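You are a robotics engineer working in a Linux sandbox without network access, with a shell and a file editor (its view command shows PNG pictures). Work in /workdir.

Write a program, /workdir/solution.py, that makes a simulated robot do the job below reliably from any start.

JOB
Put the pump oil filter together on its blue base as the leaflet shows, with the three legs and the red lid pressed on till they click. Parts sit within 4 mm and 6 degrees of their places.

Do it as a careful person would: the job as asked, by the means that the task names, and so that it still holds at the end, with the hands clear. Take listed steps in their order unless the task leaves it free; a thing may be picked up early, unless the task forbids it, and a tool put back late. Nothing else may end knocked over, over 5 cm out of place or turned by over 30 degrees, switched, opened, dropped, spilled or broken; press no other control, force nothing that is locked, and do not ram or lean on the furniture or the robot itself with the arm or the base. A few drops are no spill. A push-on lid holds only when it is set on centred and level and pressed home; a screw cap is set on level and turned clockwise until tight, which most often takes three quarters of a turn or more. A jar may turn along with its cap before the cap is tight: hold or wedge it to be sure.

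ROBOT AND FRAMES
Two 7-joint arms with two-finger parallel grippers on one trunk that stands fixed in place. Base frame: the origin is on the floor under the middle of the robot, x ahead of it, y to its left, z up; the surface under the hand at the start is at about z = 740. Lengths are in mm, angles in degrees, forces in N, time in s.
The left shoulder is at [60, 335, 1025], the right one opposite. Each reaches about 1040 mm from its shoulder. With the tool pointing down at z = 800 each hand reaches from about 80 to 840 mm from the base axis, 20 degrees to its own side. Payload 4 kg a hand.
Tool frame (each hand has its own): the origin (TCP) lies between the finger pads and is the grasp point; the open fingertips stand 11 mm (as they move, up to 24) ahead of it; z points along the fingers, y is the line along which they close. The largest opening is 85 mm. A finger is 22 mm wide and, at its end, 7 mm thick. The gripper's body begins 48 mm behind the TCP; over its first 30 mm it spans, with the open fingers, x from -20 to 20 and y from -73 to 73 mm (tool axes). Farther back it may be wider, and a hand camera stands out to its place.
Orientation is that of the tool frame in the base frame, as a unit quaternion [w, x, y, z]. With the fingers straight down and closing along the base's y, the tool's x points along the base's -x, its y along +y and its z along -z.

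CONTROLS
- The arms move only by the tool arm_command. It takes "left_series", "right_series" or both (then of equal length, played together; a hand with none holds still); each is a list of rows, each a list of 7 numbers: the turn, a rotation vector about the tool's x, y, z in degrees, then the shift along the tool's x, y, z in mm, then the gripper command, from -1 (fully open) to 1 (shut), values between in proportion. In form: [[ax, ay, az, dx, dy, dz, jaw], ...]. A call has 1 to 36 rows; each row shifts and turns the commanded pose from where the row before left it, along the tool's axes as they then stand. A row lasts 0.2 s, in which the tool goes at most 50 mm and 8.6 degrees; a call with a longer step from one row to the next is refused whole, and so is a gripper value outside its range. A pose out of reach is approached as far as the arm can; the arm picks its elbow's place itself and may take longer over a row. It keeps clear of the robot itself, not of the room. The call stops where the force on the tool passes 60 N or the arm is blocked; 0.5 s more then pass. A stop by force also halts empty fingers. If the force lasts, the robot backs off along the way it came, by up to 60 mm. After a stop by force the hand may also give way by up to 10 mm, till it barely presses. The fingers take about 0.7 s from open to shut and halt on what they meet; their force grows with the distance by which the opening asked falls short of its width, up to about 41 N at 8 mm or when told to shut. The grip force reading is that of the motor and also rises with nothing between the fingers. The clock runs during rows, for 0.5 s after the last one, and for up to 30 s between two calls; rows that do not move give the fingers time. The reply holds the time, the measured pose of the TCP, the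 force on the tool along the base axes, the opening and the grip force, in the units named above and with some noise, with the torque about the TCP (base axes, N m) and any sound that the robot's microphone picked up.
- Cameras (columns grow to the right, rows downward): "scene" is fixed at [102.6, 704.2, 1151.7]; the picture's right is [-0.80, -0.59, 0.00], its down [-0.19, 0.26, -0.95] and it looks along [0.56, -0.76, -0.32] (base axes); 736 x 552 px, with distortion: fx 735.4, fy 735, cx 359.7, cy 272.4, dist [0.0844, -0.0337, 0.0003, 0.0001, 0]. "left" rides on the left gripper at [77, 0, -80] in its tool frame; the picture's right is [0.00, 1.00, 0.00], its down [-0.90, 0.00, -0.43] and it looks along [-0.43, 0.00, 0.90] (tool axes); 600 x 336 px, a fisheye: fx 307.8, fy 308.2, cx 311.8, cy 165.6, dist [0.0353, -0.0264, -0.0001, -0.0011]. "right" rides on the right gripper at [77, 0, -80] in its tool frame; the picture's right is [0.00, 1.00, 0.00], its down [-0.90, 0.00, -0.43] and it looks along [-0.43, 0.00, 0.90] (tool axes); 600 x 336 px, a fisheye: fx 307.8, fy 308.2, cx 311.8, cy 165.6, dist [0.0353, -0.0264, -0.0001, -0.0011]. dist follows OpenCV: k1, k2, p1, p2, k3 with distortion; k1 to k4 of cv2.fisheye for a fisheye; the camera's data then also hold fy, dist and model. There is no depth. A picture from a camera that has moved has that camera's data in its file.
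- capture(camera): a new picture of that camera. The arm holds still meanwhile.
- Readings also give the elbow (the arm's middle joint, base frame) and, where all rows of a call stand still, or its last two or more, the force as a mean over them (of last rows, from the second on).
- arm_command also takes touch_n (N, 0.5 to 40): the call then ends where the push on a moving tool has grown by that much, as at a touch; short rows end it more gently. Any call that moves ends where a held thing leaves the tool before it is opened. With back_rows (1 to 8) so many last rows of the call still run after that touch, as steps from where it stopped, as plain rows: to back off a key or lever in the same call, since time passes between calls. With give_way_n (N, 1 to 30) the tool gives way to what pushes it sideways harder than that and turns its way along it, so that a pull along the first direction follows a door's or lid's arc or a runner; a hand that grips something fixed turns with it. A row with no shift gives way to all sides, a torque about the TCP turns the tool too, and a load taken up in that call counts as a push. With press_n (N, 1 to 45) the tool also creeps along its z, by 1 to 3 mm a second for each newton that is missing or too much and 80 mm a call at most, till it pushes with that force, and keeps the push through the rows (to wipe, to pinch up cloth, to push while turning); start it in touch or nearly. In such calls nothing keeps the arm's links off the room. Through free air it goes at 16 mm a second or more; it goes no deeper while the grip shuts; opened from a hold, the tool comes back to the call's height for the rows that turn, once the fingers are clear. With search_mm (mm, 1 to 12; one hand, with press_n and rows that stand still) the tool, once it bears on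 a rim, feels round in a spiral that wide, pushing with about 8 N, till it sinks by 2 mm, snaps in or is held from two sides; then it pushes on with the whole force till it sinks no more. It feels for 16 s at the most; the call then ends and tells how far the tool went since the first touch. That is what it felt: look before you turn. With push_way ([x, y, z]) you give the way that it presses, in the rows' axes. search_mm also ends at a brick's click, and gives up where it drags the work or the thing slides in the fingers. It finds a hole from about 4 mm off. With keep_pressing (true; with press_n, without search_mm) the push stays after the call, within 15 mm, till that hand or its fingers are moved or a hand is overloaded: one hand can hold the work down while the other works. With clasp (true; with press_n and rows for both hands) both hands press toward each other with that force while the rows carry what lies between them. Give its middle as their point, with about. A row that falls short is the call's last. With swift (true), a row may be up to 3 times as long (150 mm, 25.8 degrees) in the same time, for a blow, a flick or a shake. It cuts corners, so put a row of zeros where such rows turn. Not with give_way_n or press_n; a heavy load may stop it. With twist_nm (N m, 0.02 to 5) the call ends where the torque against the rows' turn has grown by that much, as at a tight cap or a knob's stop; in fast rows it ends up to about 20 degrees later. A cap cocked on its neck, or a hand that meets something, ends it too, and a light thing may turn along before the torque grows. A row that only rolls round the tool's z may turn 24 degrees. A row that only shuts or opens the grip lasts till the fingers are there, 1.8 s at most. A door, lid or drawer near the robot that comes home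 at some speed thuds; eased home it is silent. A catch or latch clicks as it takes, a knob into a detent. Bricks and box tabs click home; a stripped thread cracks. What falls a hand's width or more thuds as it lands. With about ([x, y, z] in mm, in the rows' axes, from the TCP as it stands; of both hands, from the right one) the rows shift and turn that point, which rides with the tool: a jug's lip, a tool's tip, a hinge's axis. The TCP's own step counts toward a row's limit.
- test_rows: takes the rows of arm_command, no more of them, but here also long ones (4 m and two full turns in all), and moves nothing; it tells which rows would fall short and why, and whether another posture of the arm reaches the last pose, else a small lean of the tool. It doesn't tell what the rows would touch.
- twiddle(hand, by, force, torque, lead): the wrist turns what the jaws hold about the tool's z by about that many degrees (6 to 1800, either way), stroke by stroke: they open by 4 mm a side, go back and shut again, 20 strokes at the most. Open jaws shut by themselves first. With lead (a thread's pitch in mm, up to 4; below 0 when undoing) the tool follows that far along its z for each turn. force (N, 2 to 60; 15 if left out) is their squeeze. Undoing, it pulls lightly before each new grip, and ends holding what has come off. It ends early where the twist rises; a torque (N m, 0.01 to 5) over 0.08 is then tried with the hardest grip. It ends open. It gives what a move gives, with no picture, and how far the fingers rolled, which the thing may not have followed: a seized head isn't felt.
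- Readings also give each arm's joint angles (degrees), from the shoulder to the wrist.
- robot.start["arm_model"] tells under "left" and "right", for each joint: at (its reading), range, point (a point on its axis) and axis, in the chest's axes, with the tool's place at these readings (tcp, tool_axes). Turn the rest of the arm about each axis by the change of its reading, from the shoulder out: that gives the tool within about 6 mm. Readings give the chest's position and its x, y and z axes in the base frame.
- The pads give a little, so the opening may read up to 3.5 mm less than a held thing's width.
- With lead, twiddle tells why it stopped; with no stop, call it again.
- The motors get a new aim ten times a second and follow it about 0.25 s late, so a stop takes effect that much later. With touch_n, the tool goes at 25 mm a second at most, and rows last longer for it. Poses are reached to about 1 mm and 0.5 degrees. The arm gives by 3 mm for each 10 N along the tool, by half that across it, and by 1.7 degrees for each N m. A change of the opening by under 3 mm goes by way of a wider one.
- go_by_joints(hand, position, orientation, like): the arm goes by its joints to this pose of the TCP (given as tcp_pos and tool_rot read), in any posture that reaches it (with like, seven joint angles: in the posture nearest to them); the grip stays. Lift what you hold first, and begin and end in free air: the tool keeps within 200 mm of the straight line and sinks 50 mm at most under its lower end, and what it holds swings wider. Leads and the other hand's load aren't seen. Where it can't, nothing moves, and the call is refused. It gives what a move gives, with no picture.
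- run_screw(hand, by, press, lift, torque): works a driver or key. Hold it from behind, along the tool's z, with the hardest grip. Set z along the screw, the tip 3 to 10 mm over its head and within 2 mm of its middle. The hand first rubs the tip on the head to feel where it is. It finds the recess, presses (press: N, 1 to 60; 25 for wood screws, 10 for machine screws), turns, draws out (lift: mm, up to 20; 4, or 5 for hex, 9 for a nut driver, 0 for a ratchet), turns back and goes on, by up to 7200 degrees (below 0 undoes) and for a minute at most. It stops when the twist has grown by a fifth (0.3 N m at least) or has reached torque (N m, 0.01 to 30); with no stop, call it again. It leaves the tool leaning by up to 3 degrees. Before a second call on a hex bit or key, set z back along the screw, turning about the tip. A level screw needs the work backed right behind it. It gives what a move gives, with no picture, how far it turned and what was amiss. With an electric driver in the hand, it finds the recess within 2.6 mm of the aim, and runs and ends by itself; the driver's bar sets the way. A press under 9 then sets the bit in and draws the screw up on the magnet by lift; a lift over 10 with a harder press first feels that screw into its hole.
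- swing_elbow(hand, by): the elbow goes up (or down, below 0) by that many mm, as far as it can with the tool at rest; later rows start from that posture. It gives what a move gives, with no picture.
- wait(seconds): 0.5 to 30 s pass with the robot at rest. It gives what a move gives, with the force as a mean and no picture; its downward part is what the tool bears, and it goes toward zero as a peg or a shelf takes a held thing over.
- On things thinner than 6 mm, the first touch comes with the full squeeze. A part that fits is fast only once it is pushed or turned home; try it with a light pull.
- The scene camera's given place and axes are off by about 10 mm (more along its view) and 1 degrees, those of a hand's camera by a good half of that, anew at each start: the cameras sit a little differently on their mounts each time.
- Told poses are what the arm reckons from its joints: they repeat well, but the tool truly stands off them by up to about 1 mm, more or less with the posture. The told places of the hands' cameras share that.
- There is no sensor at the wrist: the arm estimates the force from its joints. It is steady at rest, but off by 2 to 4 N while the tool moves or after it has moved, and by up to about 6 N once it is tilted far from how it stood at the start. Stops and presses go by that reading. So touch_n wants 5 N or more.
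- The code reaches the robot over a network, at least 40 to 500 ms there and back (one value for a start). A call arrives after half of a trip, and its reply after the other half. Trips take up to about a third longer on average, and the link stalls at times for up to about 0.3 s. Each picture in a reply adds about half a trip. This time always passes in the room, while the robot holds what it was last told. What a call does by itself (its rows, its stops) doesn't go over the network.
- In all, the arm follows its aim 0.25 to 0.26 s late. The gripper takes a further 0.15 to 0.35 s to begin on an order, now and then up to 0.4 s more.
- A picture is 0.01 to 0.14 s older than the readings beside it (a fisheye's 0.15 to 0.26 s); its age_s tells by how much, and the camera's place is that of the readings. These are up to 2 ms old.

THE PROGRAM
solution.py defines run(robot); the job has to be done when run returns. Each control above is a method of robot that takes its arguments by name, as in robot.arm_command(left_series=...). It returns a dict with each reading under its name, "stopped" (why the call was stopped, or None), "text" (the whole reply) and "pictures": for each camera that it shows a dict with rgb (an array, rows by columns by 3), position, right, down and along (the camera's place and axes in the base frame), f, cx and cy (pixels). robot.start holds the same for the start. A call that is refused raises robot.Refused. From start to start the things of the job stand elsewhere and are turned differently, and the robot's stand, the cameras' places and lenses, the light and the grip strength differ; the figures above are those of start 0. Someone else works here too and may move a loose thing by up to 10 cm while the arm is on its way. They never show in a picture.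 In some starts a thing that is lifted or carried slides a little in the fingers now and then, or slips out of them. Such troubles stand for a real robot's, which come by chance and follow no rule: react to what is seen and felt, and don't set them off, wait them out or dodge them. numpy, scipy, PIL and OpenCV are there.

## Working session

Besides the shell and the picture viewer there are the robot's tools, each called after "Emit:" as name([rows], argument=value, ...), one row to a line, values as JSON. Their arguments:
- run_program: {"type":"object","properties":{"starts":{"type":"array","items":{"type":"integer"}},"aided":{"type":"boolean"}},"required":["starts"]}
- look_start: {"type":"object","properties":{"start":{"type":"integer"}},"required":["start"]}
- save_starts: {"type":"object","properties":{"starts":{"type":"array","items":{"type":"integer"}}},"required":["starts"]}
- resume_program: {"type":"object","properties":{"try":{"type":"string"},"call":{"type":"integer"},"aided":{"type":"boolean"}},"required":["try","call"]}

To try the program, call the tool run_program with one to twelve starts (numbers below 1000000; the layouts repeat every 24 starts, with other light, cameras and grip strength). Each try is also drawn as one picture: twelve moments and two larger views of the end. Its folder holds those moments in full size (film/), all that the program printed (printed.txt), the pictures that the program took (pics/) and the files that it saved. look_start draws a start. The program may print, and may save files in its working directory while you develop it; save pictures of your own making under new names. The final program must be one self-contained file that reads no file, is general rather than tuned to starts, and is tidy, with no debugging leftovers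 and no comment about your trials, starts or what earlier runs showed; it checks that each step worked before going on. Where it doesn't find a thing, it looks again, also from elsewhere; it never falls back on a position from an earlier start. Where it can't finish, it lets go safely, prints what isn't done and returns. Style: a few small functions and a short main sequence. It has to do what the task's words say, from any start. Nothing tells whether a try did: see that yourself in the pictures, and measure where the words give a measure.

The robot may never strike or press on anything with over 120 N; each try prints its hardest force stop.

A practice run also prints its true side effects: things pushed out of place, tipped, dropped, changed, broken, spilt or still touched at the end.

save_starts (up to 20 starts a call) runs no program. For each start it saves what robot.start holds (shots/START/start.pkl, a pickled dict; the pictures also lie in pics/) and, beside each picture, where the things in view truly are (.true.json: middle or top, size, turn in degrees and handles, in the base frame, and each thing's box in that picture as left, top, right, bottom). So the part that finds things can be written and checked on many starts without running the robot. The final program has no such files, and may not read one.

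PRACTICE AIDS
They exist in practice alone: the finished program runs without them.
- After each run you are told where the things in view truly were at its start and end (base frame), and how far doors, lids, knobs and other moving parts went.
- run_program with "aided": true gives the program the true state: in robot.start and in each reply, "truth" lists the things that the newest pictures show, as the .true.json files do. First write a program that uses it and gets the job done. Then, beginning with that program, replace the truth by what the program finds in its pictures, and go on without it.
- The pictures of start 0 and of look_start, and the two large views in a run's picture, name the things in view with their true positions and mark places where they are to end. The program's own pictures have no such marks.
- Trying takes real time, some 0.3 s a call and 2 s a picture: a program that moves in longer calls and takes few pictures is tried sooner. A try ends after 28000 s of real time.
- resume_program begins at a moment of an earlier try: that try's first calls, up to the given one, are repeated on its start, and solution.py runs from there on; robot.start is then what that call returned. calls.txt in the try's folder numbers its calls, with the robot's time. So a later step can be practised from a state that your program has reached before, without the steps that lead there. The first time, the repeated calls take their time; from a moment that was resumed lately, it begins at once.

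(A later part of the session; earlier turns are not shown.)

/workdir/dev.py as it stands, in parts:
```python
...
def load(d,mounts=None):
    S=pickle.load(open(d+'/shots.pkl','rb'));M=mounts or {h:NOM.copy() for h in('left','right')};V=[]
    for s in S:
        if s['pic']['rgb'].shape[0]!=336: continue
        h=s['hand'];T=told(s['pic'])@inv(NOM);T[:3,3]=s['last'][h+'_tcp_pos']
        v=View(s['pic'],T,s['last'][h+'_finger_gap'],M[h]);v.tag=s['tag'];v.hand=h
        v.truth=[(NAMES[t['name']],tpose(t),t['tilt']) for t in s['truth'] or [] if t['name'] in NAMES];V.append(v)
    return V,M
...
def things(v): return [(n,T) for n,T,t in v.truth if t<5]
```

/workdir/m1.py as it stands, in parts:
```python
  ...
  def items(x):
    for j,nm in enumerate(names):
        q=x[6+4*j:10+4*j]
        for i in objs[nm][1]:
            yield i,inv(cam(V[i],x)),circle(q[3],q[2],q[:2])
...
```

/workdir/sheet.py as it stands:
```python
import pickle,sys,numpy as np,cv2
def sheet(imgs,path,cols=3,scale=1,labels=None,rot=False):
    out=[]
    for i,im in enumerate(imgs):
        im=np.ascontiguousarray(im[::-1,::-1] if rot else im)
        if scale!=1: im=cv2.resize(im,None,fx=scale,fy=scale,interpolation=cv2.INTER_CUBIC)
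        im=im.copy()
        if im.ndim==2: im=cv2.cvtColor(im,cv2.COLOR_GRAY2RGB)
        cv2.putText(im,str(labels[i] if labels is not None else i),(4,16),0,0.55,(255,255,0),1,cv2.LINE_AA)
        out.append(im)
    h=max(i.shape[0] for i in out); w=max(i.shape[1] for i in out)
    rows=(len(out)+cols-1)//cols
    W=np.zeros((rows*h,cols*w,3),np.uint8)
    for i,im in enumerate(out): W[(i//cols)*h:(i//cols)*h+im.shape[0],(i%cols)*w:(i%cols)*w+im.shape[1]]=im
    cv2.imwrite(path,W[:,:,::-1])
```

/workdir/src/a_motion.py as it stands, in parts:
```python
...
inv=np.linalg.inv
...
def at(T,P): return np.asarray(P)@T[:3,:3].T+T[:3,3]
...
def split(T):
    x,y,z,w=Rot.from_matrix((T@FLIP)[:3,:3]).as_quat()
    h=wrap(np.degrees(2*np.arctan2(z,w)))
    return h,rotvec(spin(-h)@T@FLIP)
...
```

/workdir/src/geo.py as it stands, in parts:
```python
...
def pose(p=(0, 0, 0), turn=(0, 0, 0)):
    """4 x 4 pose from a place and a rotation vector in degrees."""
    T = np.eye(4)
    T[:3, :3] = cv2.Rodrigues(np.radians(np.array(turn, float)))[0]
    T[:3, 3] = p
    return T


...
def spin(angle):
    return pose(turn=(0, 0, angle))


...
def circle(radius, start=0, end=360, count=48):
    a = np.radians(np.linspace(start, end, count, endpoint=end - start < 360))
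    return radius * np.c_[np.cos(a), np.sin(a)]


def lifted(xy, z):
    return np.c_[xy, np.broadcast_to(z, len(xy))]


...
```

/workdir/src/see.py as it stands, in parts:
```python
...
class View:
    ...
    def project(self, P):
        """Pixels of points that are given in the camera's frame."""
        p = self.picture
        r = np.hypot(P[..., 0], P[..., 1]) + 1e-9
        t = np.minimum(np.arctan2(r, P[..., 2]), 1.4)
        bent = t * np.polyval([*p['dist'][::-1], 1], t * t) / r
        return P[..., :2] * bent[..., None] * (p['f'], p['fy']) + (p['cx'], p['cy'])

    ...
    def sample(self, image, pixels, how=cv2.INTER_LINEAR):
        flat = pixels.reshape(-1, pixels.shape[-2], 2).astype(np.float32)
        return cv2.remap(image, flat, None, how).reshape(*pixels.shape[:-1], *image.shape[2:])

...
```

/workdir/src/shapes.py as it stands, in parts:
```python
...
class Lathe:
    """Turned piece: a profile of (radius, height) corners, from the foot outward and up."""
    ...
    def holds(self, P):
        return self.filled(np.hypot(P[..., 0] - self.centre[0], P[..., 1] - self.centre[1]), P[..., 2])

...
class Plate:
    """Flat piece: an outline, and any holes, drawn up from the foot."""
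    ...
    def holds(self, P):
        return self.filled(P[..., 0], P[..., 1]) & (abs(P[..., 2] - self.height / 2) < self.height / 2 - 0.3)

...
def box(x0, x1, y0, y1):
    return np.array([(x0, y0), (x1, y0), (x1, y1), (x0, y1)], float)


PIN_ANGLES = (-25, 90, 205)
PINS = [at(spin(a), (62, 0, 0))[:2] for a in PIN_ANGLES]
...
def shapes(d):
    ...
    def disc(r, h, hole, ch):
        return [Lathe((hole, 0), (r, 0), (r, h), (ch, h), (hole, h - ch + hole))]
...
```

View /workdir/tmp/a.png

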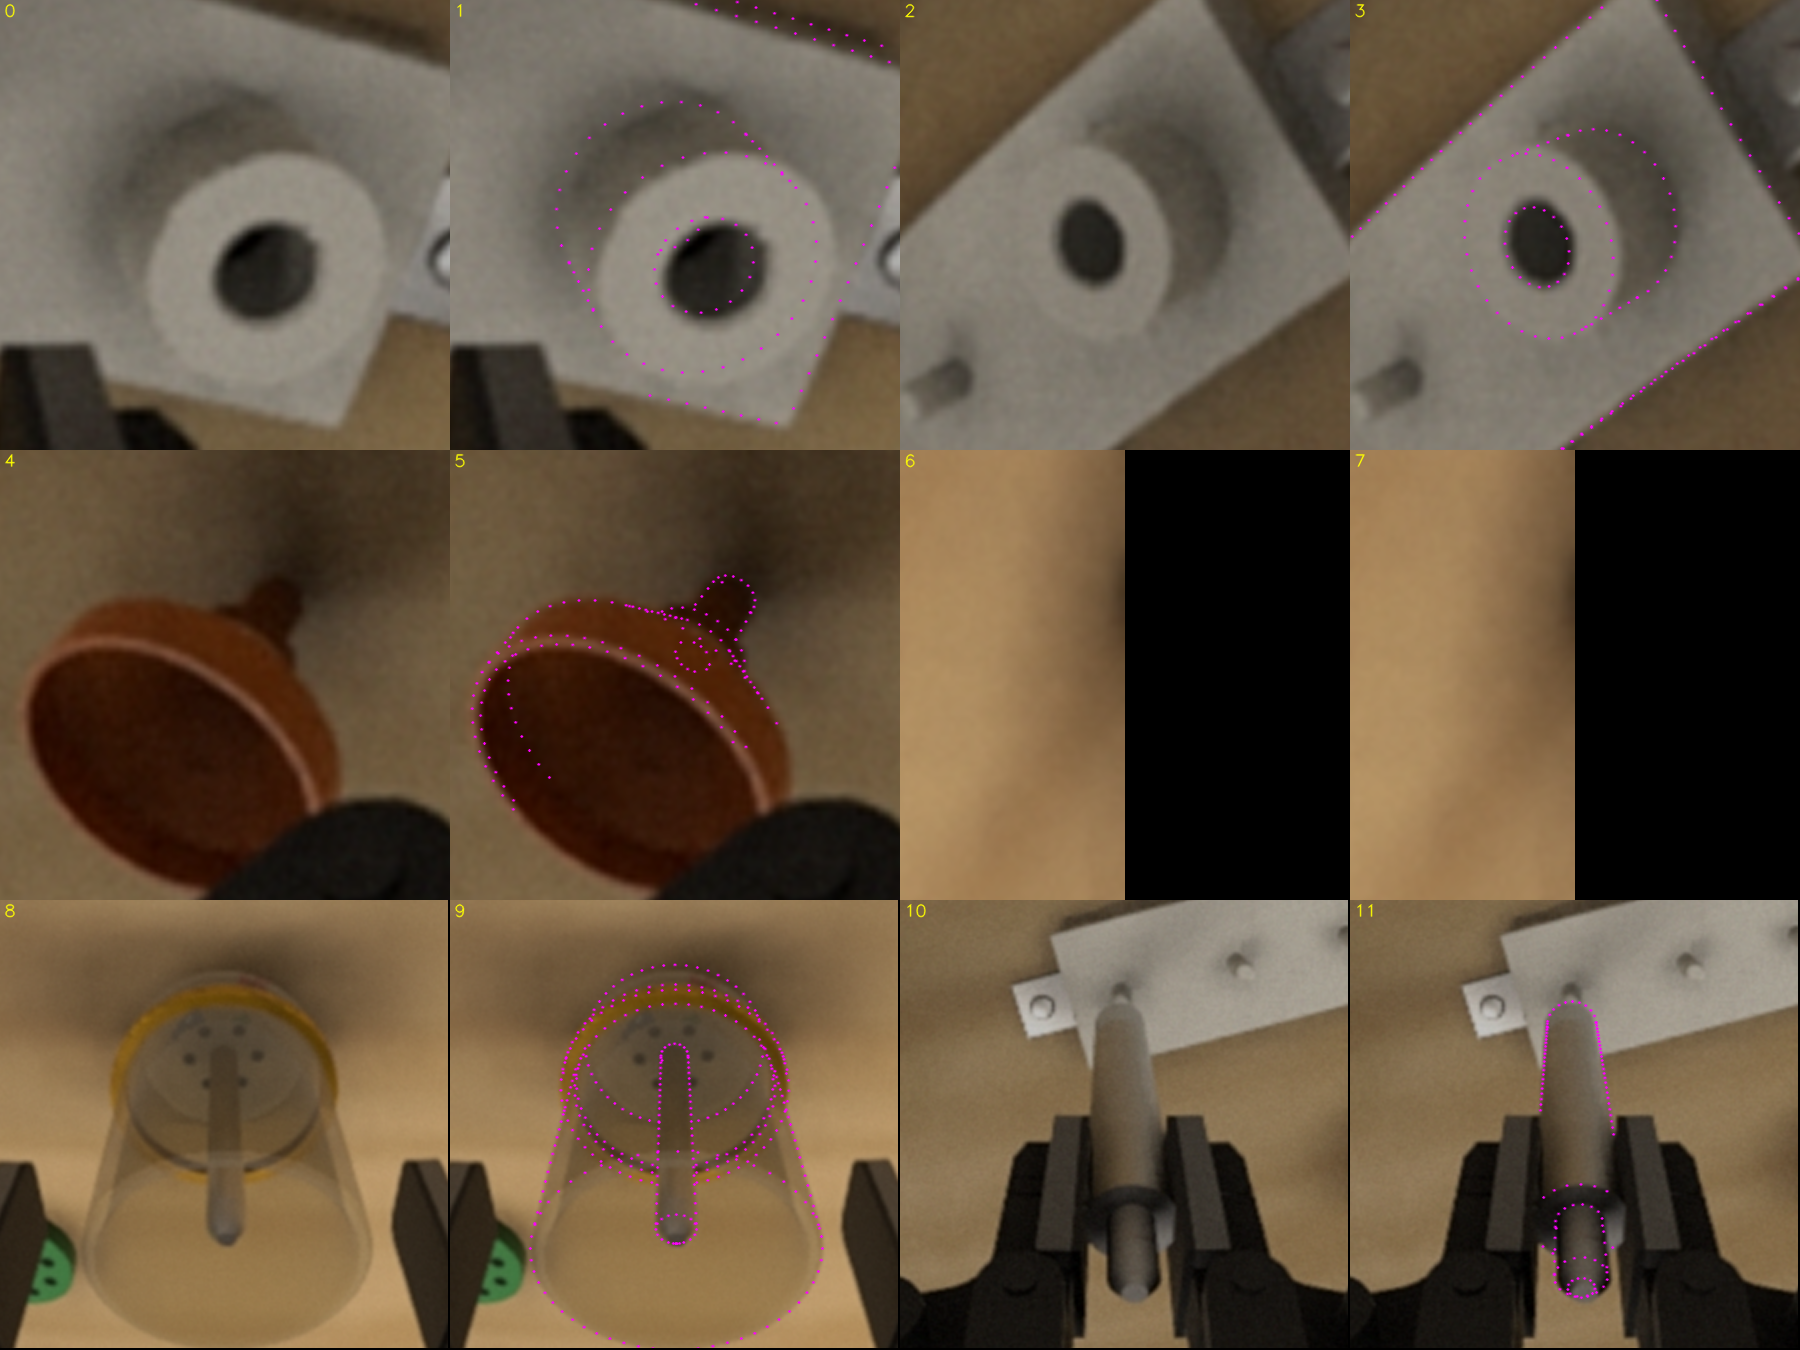

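View /workdir/tmp/b.png

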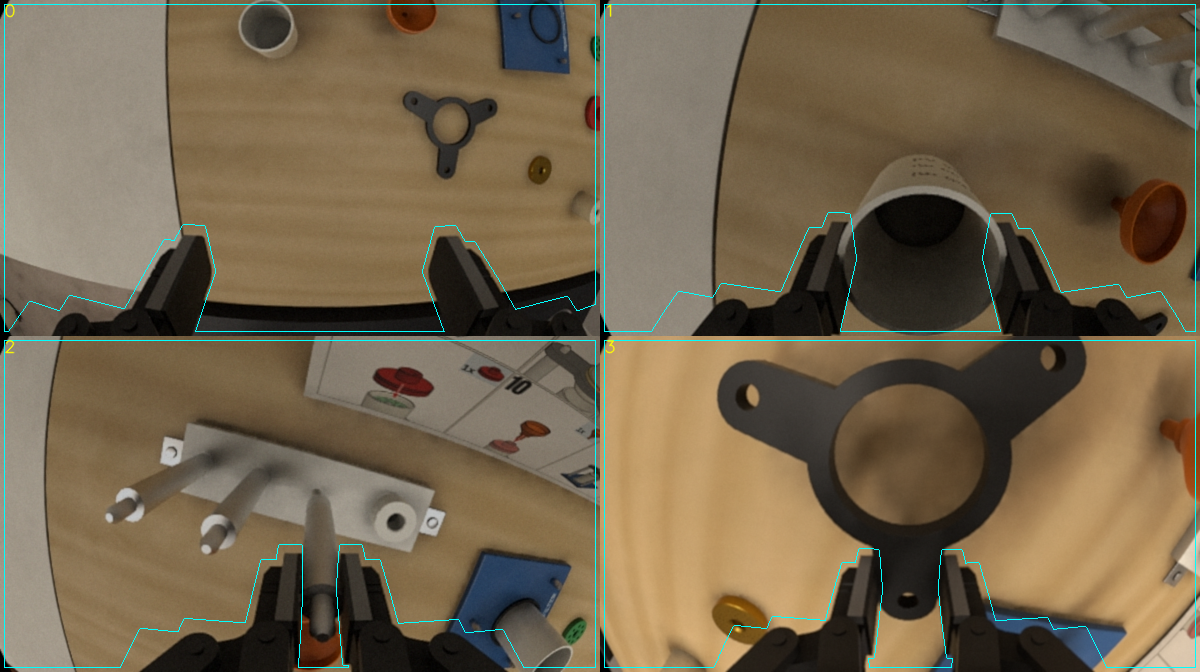

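```bash
cd /workdir; python - <<'E'
s=open('src/shapes.py').read()
i=s.index('PIN_ANGLES = ')
s=s[:i]+'''def disc(height):
    return Lathe((5, 0), (22, 0), (22, height), (6.8, height), (5, height - 2))


def bracket_outline():
    pieces = []
    for a, b in zip(PIN_ANGLES, (*PIN_ANGLES[1:], PIN_ANGLES[0] + 360)):
        pieces += [at(spin(a), lifted(circle(13, -88, 88, 15) + (62, 0), 0))[:, :2], circle(36, a + 23.5, b - 23.5, 16)]
    return np.vstack(pieces)


PIN_ANGLES = (-25, 90, 205)
PINS = [at(spin(a), (62, 0, 0))[:2] for a in PIN_ANGLES]
RACK_PINS = [(0, -45), (0, 0), (0, 45)]
SOCKET = (0, -105)
SHAPES = dict(
    base=[Plate(10.2, box(-74.8, 74.8, -52.6, 82.1)), Lathe((32.9, 10), (32.9, 14.5), (28.3, 14.5), (28.3, 10)),
          *[Lathe((0, 10), (3, 10), (3, 27), (0, 27), centre=p) for p in PINS]],
    rack=[Plate(12.2, box(-28, 28, -134.8, 65.2)), Lathe((15, 12), (15, 32), (6.5, 32), (6.5, 12), centre=SOCKET)],
    bracket=[Plate(9, bracket_outline(), circle(28), *[circle(4.8, count=12) + p for p in PINS])],
    beaker=[Lathe((0, 0), (27.7, 0), (27.7, 78.3), (25, 78.3), (25, 3.5), (0, 3.5))],
    leg=[Lathe((0, 0), (8, 1), (8, 105.8), (4, 105.8), (4, 119), (2, 122), (0, 122))],
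    cup=[Lathe((26.5, 23), (30.2, 23), (30.2, 26.5), (26.5, 26.5)), Lathe((0, 4), (4, 4), (4, 76), (0, 80)),
         Lathe((0, 0), (26.8, 3), (27, 86), (24, 86), (0, 4), clear=True)],
    strainer=[disc(10)], cartridge=[disc(52.2)], spreader=[disc(10)],
    lid=[Lathe((0, 9), (27, 9), (27, 0), (29.9, 0), (29.9, 13), (12, 13), (12, 28), (8.6, 28), (6.5, 26), (0, 9))],
    funnel=[Lathe((3.5, 0), (4.7, 0), (5.5, 19.3), (10, 19.3), (10, 23), (28.1, 45.4), (28.1, 56), (26.4, 56),
                  (26.4, 45.4), (3.5, 21))])


def core(piece):
    """A few points inside a piece, at which to sample its colour."""
    points = np.random.default_rng(0).uniform(piece.points.min(0), piece.points.max(0), (4000, 3))
    return points[piece.holds(points)][:48]


CORES = {name: core(pieces[0]) for name, pieces in SHAPES.items()}
'''
open('src/shapes.py','w').write(s)
E
cat > t4.py <<'E'
from dev import *
MS=pickle.load(open('tmp/mounts.pkl','rb'))
print({n:len(c) for n,c in CORES.items()})
st={n:[] for n in SHAPES}
for d in MS:
    V,M=load(d,MS[d]);legs=[T for n,T,t in V[1].truth if n=='leg']
    rack=[('rack',pose((*np.mean([T[:2,3] for T in legs],0),740)))] if len(legs)==3 else []
    W={}
    for h in M:
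        c=np.vstack([v.colour[40:220:4,150:450:4].reshape(-1,3) for v in V if v.hand==h and v.tag=='over']);W[h]=np.median(c,0)
    print(d,W)
    for v in V:
        if v.tag.split()[-1] not in('pre','over'): continue
        for n,T in things(v)+rack:
            if T[2,3]>755 or (T[2,3]>745 and n!='leg'): continue
            px=v.project(at(inv(v.camera)@T,CORES[n]))[None];o=v.sample(v.open,px)[0]
            if o.mean()>.9: st[n].append(np.median(v.sample(v.colour,px)[0][o>.5],0)-W[v.hand])
    del V
for n,a in st.items():
    a=np.array(a);print(n,len(a),*np.percentile(a,(2,15,50,85,98),axis=0).T)
E
python t4.py
```

```text
{'base': 48, 'rack': 48, 'bracket': 48, 'beaker': 48, 'leg': 48, 'cup': 48, 'strainer': 48, 'cartridge': 48, 'spreader': 48, 'lid': 48, 'funnel': 48}
runs/008_start0 {'left': array([5.07, 0.18, 0.36], dtype=float32), 'right': array([5.16, 0.14, 0.32], dtype=float32)}
runs/008_start1 {'left': array([5.17, 0.12, 0.26], dtype=float32), 'right': array([5.17, 0.1 , 0.26], dtype=float32)}
runs/009_start11 {'left': array([5.11, 0.11, 0.29], dtype=float32), 'right': array([5.17, 0.11, 0.29], dtype=float32)}
runs/009_start12 {'left': array([5.17, 0.12, 0.24], dtype=float32), 'right': array([5.24, 0.11, 0.23], dtype=float32)}
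runs/009_start13 {'left': array([5.13, 0.16, 0.34], dtype=float32), 'right': array([5.17, 0.12, 0.29], dtype=float32)}
runs/009_start16 {'left': array([4.79, 0.16, 0.36], dtype=float32), 'right': array([5.05, 0.18, 0.4 ], dtype=float32)}
runs/009_start19 {'left': array([5.32, 0.15, 0.32], dtype=float32), 'right': array([5.3 , 0.14, 0.32], dtype=float32)}
runs/009_start20 {'left': array([5.13, 0.15, 0.31], dtype=float32), 'right': array([5.17, 0.06, 0.23], dtype=float32)}
runs/009_start21 {'left': array([5.17, 0.15, 0.33], dtype=float32), 'right': array([5.23, 0.17, 0.37], dtype=float32)}
runs/009_start22 {'left': array([5.26, 0.14, 0.3 ], dtype=float32), 'right': array([5.19, 0.14, 0.3 ], dtype=float32)}
runs/009_start3 {'left': array([5.08, 0.11, 0.28], dtype=float32), 'right': array([5.09, 0.11, 0.3 ], dtype=float32)}
runs/009_start4 {'left': array([5.17, 0.13, 0.27], dtype=float32), 'right': array([5.1 , 0.11, 0.25], dtype=float32)}
runs/009_start5 {'left': array([5.12, 0.16, 0.32], dtype=float32), 'right': array([5.11, 0.12, 0.29], dtype=float32)}
runs/009_start7 {'left': array([5.28, 0.09, 0.24], dtype=float32), 'right': array([5.18, 0.13, 0.3 ], dtype=float32)}
base 50 [-0.66 -0.56 -0.43 -0.29 -0.19] [-0.42 -0.4  -0.34 -0.28 -0.11] [-0.77 -0.75 -0.66 -0.57 -0.29]
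rack 76 [-0.08  0.03  0.12  0.24  0.32] [-0.12 -0.12 -0.12 -0.11 -0.11] [-0.27 -0.26 -0.26 -0.25 -0.24]
bracket 47 [-1.   -0.86 -0.71 -0.58 -0.47] [-0.13 -0.13 -0.11 -0.1  -0.09] [-0.31 -0.29 -0.27 -0.26 -0.24]
beaker 40 [-0.59 -0.34 -0.2  -0.12 -0.02] [-0.11 -0.1  -0.07 -0.05 -0.04] [-0.22 -0.21 -0.15 -0.12 -0.1 ]
leg 187 [-0.53 -0.27 -0.14 -0.01  0.08] [-0.11 -0.1  -0.09 -0.06 -0.02] [-0.26 -0.23 -0.21 -0.16 -0.08]
cup 40 [-0.44 -0.38 -0.3  -0.2  -0.13] [0.03 0.03 0.06 0.07 0.08] [0.15 0.18 0.34 0.39 0.43]
strainer 60 [-1.04 -0.69 -0.48 -0.09  0.16] [-0.06  0.07  0.11  0.12  0.12] [0.37 0.49 0.57 0.61 0.62]
cartridge 70 [-0.33 -0.2  -0.09  0.17  0.25] [-0.08 -0.08 -0.04 -0.02 -0.  ] [-0.15 -0.14 -0.07 -0.04  0.01]
spreader 71 [-0.83 -0.61 -0.45 -0.26 -0.12] [-0.69 -0.66 -0.59 -0.49 -0.24] [-0.21 -0.18 -0.14 -0.11 -0.05]
lid 88 [-0.85 -0.7  -0.55 -0.38 -0.21] [0.41 0.55 0.71 0.81 0.85] [0.02 0.09 0.21 0.28 0.33]
funnel 65 [-1.09 -0.95 -0.81 -0.63 -0.59] [0.36 0.4  0.45 0.49 0.5 ] [0.45 0.53 0.66 0.76 0.81]
```

```bash
cd /workdir; ls; wc -l src/*; cat src/geo.py src/shapes.py
```

```text
dev.py
exp_common.py
m1.py
m2.py
pics
runs
sheet.py
shots
slips.py
solution.py
src
start0
t1.py
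t2.py
t3.py
t4.py
tmp
vis0.py
   81 src/a_motion.py
  107 src/a_task.py
   57 src/geo.py
  132 src/see.py
  105 src/shapes.py
  482 total
import cv2
import numpy as np
from numpy.linalg import inv, norm
from scipy import ndimage
from scipy.spatial.transform import Rotation

TABLE = 740.0


# ---------------------------------------------------------------- poses

def pose(p=(0, 0, 0), turn=(0, 0, 0)):
    """4 x 4 pose from a place and a rotation vector in degrees."""
    T = np.eye(4)
    T[:3, :3] = cv2.Rodrigues(np.radians(np.array(turn, float)))[0]
    T[:3, 3] = p
    return T


def turn_of(T):
    return Rotation.from_matrix(T[:3, :3]).as_rotvec(degrees=True)


def at(T, points):
    return np.asarray(points) @ T[:3, :3].T + T[:3, 3]


def up(height):
    return pose((0, 0, height))


def spin(angle):
    return pose(turn=(0, 0, angle))


def tip_over(angle):
    return pose(turn=(0, angle, 0))


def wrap(angle):
    return (angle + 180) % 360 - 180


def angle_between(a, b):
    return np.degrees(np.arctan2(norm(np.cross(a, b)), a @ b))


def circle(radius, start=0, end=360, count=48):
    a = np.radians(np.linspace(start, end, count, endpoint=end - start < 360))
    return radius * np.c_[np.cos(a), np.sin(a)]


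def lifted(xy, z):
    return np.c_[xy, np.broadcast_to(z, len(xy))]


FLIP = pose(turn=(180, 0, 0))


# ---------------------------------------------------------------- the kit

def raster(*outlines):
    """Test for lying well inside the outlines (even-odd rule)."""
    image = np.zeros((1024, 1024), np.uint8)
    cv2.fillPoly(image, [np.round(o * 4 + 512).astype(np.int32) for o in outlines], 1)
    image = cv2.erode(image, np.ones((5, 5))) > 0
    return lambda a, b: image[tuple(np.clip(c * 4 + 512.5, 0, 1023).astype(int) for c in (b, a))]


def strokes(starts, ends, spacing=3.0):
    """Evenly spread points on straight lines, and the lines' directions there."""
    length = norm(ends - starts, axis=1)
    total = np.cumsum(length)
    s = np.arange(spacing / 2, total[-1], spacing)
    i = np.searchsorted(total, s)
    way = (ends - starts)[i] / length[i, None]
    return ends[i] - (total[i] - s)[:, None] * way, way


class Lathe:
    """Turned piece: a profile of (radius, height) corners, from the foot outward and up."""

    def __init__(self, *profile, centre=(0, 0), clear=False):
        self.profile, self.centre, self.clear = np.array(profile, float), np.array([*centre, 0.0]), clear
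        self.filled = raster(np.r_[self.profile, self.profile[::-1] * (-1, 1)] if profile[0][0] == 0 else self.profile)
        rings = [(circle(r, count=int(10 + 1.6 * r)), r, z) for r, z in profile if r]
        self.points = np.vstack([lifted(c, z) for c, r, z in rings]) + self.centre
        self.ways = np.vstack([lifted(c[:, ::-1] * (-1, 1) / r, 0) for c, r, z in rings])

    def holds(self, P):
        return self.filled(np.hypot(P[..., 0] - self.centre[0], P[..., 1] - self.centre[1]), P[..., 2])

    def edges(self, eye):
        e, lines = eye - self.centre, []
        for (r0, z0), (r1, z1) in zip(self.profile, self.profile[1:]):
            c = (r0 + (r1 - r0) / max(z1 - z0, 1e-3) * (e[2] - z0)) / (np.hypot(*e[:2]) + 1e-6)
            if z1 > z0 + 3 and abs(c) < 1:
                for a in np.arctan2(e[1], e[0]) + np.arccos(c) * np.array([-1, 1]):
                    lines.append([(r * np.cos(a), r * np.sin(a), z) for r, z in ((r0, z0), (r1, z1))])
        if not lines:
            return self.points, self.ways
        points, ways = strokes(*(np.array(lines) + self.centre).transpose(1, 0, 2))
        return np.r_[self.points, points], np.r_[self.ways, ways]


class Plate:
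    """Flat piece: an outline, and any holes, drawn up from the foot."""
    clear = False

    def __init__(self, height, *outlines):
        self.height, self.filled = height, raster(*outlines)
        corners = [lifted(o, z) for o in outlines for z in (0, height)]
        self.points, self.ways = strokes(np.vstack(corners), np.vstack([np.roll(c, -1, 0) for c in corners]))

    def holds(self, P):
        return self.filled(P[..., 0], P[..., 1]) & (abs(P[..., 2] - self.height / 2) < self.height / 2 - 0.3)

    def edges(self, eye):
        return self.points, self.ways


def box(x0, x1, y0, y1):
    return np.array([(x0, y0), (x1, y0), (x1, y1), (x0, y1)], float)


def disc(height):
    return Lathe((5, 0), (22, 0), (22, height), (6.8, height), (5, height - 2))


def bracket_outline():
    pieces = []
    for a, b in zip(PIN_ANGLES, (*PIN_ANGLES[1:], PIN_ANGLES[0] + 360)):
        pieces += [at(spin(a), lifted(circle(13, -88, 88, 15) + (62, 0), 0))[:, :2], circle(36, a + 23.5, b - 23.5, 16)]
    return np.vstack(pieces)


PIN_ANGLES = (-25, 90, 205)
PINS = [at(spin(a), (62, 0, 0))[:2] for a in PIN_ANGLES]
RACK_PINS = [(0, -45), (0, 0), (0, 45)]
SOCKET = (0, -105)
SHAPES = dict(
    base=[Plate(10.2, box(-74.8, 74.8, -52.6, 82.1)), Lathe((32.9, 10), (32.9, 14.5), (28.3, 14.5), (28.3, 10)),
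          *[Lathe((0, 10), (3, 10), (3, 27), (0, 27), centre=p) for p in PINS]],
    rack=[Plate(12.2, box(-28, 28, -134.8, 65.2)), Lathe((15, 12), (15, 32), (6.5, 32), (6.5, 12), centre=SOCKET)],
    bracket=[Plate(9, bracket_outline(), circle(28), *[circle(4.8, count=12) + p for p in PINS])],
    beaker=[Lathe((0, 0), (27.7, 0), (27.7, 78.3), (25, 78.3), (25, 3.5), (0, 3.5))],
    leg=[Lathe((0, 0), (8, 1), (8, 105.8), (4, 105.8), (4, 119), (2, 122), (0, 122))],
    cup=[Lathe((26.5, 23), (30.2, 23), (30.2, 26.5), (26.5, 26.5)), Lathe((0, 4), (4, 4), (4, 76), (0, 80)),
         Lathe((0, 0), (26.8, 3), (27, 86), (24, 86), (0, 4), clear=True)],
    strainer=[disc(10)], cartridge=[disc(52.2)], spreader=[disc(10)],
    lid=[Lathe((0, 9), (27, 9), (27, 0), (29.9, 0), (29.9, 13), (12, 13), (12, 28), (8.6, 28), (6.5, 26), (0, 9))],
    funnel=[Lathe((3.5, 0), (4.7, 0), (5.5, 19.3), (10, 19.3), (10, 23), (28.1, 45.4), (28.1, 56), (26.4, 56),
                  (26.4, 45.4), (3.5, 21))])


def core(piece):
    """A few points inside a piece, at which to sample its colour."""
    points = np.random.default_rng(0).uniform(piece.points.min(0), piece.points.max(0), (4000, 3))
    return points[piece.holds(points)][:48]


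CORES = {name: core(pieces[0]) for name, pieces in SHAPES.items()}
```

```bash
cd /workdir; cat src/see.py; cat dev.py
```

```text
# ---------------------------------------------------------------- seeing

def fingertip(gap):
    """How far the fingertips stand ahead of the TCP."""
    return np.interp(gap, (0, 28, 44, 60, 85), (24.3, 23.8, 22, 19, 11))


class View:
    """One picture of a hand's camera, in a log colour space whose origin is the table's wood."""

    def __init__(self, picture, tool, gap, mount):
        self.picture, self.tool, self.gap, self.mount = picture, tool, gap, mount
        light = np.log(cv2.GaussianBlur(picture['rgb'].astype(np.float32), (0, 0), 0.7) + 20)
        self.colour = light @ np.float32([[1 / 3, 1, 0.5], [1 / 3, -1, 0.5], [1 / 3, 0, -1]])
        self.size = np.array(light.shape[1::-1])
        gx, gy = (cv2.Sobel(self.colour, -1, *d, scale=1 / 8) for d in ((1, 0), (0, 1)))
        self.tensor = np.dstack([(a * b).sum(2) for a, b in ((gx, gx), (gx, gy), (gy, gy))])
        self.open = self.unhidden()

    @property
    def camera(self):
        return self.tool @ self.mount

    def project(self, P):
        """Pixels of points that are given in the camera's frame."""
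        p = self.picture
        r = np.hypot(P[..., 0], P[..., 1]) + 1e-9
        t = np.minimum(np.arctan2(r, P[..., 2]), 1.4)
        bent = t * np.polyval([*p['dist'][::-1], 1], t * t) / r
        return P[..., :2] * bent[..., None] * (p['f'], p['fy']) + (p['cx'], p['cy'])

    def unhidden(self):
        """Mask of the pixels that the hand's own fingers leave free."""
        mask = np.zeros(self.size[::-1], np.uint8)
        mask[3:-3, 3:-3] = 1
        links = [[(x, out, back) for x in (-wide, wide) for out in outs for back in backs] for wide, outs, backs in (
            (11, (0, 7.5), (0, 38)), (8, (6, 14), (6, 44)), (14, (4, 30), (44, 56)), (19, (-1, 38), (54, 70)))]
        for side in (-1, 1):
            for link in links:
                P = np.array(link) * (1, side, -1) + (0, side * self.gap / 2, fingertip(self.gap))
                pixels = self.project(at(inv(self.mount), (P[:, None] + P) / 2))
                cv2.fillConvexPoly(mask, cv2.convexHull(np.round(pixels.reshape(-1, 2)).astype(np.int32)), 0)
        return cv2.erode(mask, np.ones((3, 3))).astype(np.float32)

    def sample(self, image, pixels, how=cv2.INTER_LINEAR):
        flat = pixels.reshape(-1, pixels.shape[-2], 2).astype(np.float32)
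        return cv2.remap(image, flat, None, how).reshape(*pixels.shape[:-1], *image.shape[2:])

    def outline(self, name, T, others=()):
        """Points and directions, in the part's frame, of those edges that this view would show."""
        eye = at(inv(T), self.camera[:3, 3])
        points, ways = map(np.vstack, zip(*[piece.edges(eye) for piece in SHAPES[name]]))
        sight = (eye - points) / norm(eye - points, axis=1)[:, None]
        rays = points[:, None] + np.r_[0.6, 1:30:1.5, 30:200:3][:, None] * sight[:, None]
        shown = np.ones(len(points), bool)
        for other, O in [(name, T), *others]:
            local = at(inv(O) @ T, rays)
            for piece in SHAPES[other]:
                if not piece.clear:
                    shown &= ~piece.holds(local).any(1)
        return points[shown], ways[shown]

    def trace(self, T, points, ways):
        """Pixels of edge points and the edges' normals there, for one pose or a stack of them."""
        C = inv(self.camera) @ T
        R = np.swapaxes(C[..., :3, :3], -1, -2)
        P = points @ R + C[..., None, :3, 3]
        pixels = self.project(P)
        along = self.project(P + 0.1 * ways @ R) - pixels
        return pixels, along[..., ::-1] * (-1, 1) / (norm(along, axis=-1, keepdims=True) + 1e-9)

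    def contrast(self, pixels, normals, blur=0):
        """From 0 to 1: how clearly the picture has an edge of that direction at those pixels."""
        a, b, c = np.moveaxis(self.sample(cv2.GaussianBlur(self.tensor, (0, 0), blur) if blur else self.tensor, pixels), -1, 0)
        x, y = normals[..., 0], normals[..., 1]
        across = a * x * x + 2 * b * x * y + c * y * y
        return np.maximum(2 * across - a - c, 0) / (a + c + 0.02 ** 2)

    def nearest_edges(self, pixels, normals, reach):
        """Signed distances to the picture's edges along the normals, and weights for them."""
        s = np.arange(-2 * reach - 1, 2 * reach + 1.01, 0.5)
        profile = self.sample(self.colour, pixels[:, None] + s[:, None] * normals[:, None], cv2.INTER_CUBIC)
        slope = norm(profile[:, 2:] - profile[:, :-2], axis=2)
        before, here, after = slope[:, :-2], slope[:, 1:-1], slope[:, 2:]
        clear = here ** 2 / (here ** 2 + 0.04 ** 2) * (here >= before) * (here > after)
        best = np.arange(len(pixels)), (clear * here ** 0.3 * np.exp(-0.5 * (s[2:-2] / reach) ** 2)).argmax(1)
        shift = s[2:-2] + 0.25 * np.clip((before - after) / (before - 2 * here + after - 1e-9), -2, 2)
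        return shift[best], clear[best] * self.sample(self.open, pixels[None])[0]


ON_TABLE = (30, 30, 0.01, 0.01, 0.01, 30)
FREE = (20, 20, 20, 10, 10, 10)


def refine(name, T, views, slack, others=(), reaches=(3, 2, 2, 1.5, 1, 1), mount_slack=None):
    """Fit a part's pose to the edges in the views; slack is the doubt about it along and about its own axes.

    With mount_slack, the camera's place on the hand is fitted along with it."""
    mount, start = views[0].mount, views[0].mount.copy()
    slack = np.r_[slack, mount_slack or ()]
    x = np.zeros(len(slack))

    def apply(x):
        if mount_slack:
            mount[:] = start @ pose(x[6:9], x[9:])
        return T @ pose(x[:3], x[3:6])

    for turn, reach in enumerate(reaches):
        if turn % 3 == 0:
            outlines = [v.outline(name, apply(x), others) for v in views]
        H, g = np.diag(slack ** -2.0), -x / slack ** 2
        for view, (points, ways) in zip(views, outlines):
            pixels, normals = view.trace(apply(x), points, ways)
            miss, weight = view.nearest_edges(pixels, normals, reach)
            weight /= (1 + (miss / reach) ** 2) ** 2
            J = np.array([((view.trace(apply(x + d), points, ways)[0] - pixels) * normals).sum(1) / 0.01
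                          for d in np.eye(len(x)) * 0.01])
            H, g = H + J * weight @ J.T, g + J @ (weight * miss)
        x = x + np.linalg.solve(H, g)
    return apply(x)


def match(name, poses, views, others=(), blur=0):
    """For poses near each other: the share of the part's outline that the views bear out."""
    total, count = 0, 10
    for view in views:
        pixels, normals = view.trace(poses, *view.outline(name, poses[len(poses) // 2], others))
        shown = view.sample(view.open, pixels)
        total, count = total + (shown * view.contrast(pixels, normals, blur)).sum(1), count + shown.sum(1)
    return total / count
import pickle,glob,json,time,sys
src=''.join(open(f'/workdir/src/{n}.py').read() for n in ('geo','shapes','see'))
exec(src)
from sheet import sheet
np.set_printoptions(precision=2,suppress=True,linewidth=200)
NAMES={'filter base':'base','catch beaker':'beaker','cup bracket':'bracket','filter cup':'cup','brass strainer':'strainer','paper cartridge':'cartridge','spreader disc':'spreader','filter lid':'lid','oil funnel':'funnel','stand leg':'leg'}
NOM=pose((77,0,-80))@tip_over(-25.45)@spin(90)
def told(pic):
    T=pose(pic['position']);T[:3,:3]=Rotation.from_matrix(np.array([pic['right'],pic['down'],pic['along']]).T).as_matrix();return T
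def tpose(t):
    n=NAMES[t['name']];T=pose((*t['centre'][:2],t['foot_top_z'][0]),(0,0,t['yaw'] if n in('base','bracket') else 0))
    return T@pose((0,{'base':-14.5,'bracket':-17.9}.get(n,0),0))
def load(d,mounts=None):
    S=pickle.load(open(d+'/shots.pkl','rb'));M=mounts or {h:NOM.copy() for h in('left','right')};V=[]
    for s in S:
        if s['pic']['rgb'].shape[0]!=336: continue
        h=s['hand'];T=told(s['pic'])@inv(NOM);T[:3,3]=s['last'][h+'_tcp_pos']
        v=View(s['pic'],T,s['last'][h+'_finger_gap'],M[h]);v.tag=s['tag'];v.hand=h
        v.truth=[(NAMES[t['name']],tpose(t),t['tilt']) for t in s['truth'] or [] if t['name'] in NAMES];V.append(v)
    return V,M
def draw(v,things,scale=2,mask=True,occl=True):
    im=cv2.resize(v.picture['rgb'],None,fx=scale,fy=scale,interpolation=cv2.INTER_CUBIC)
    for i,(n,T) in enumerate(things):
        px,_=v.trace(T,*v.outline(n,T,things[:i]+things[i+1:] if occl else ()))
        for p,o in zip(px,v.sample(v.open,px[None])[0] if len(px) else []):
            if o>.5: cv2.circle(im,tuple(np.round(((p+.5)*scale-.5)*16).astype(int)),12,(255,0,255),-1,cv2.LINE_AA,4)
    if mask:
        c,_=cv2.findContours(cv2.resize(v.open,None,fx=scale,fy=scale).round().astype(np.uint8),cv2.RETR_LIST,cv2.CHAIN_APPROX_NONE);cv2.drawContours(im,c,-1,(0,255,255),1)
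    return im
def crop(v,things,centre,half=70,scale=4):
    im=draw(v,things,scale,False);p=(v.project(at(inv(v.camera),centre))*scale).astype(int);h=half*scale
    im=cv2.copyMakeBorder(im,h,h,h,h,0);p=np.clip(p,0,v.size*scale)
    return im[p[1]:p[1]+2*h,p[0]:p[0]+2*h]
def things(v): return [(n,T) for n,T,t in v.truth if t<5]
```

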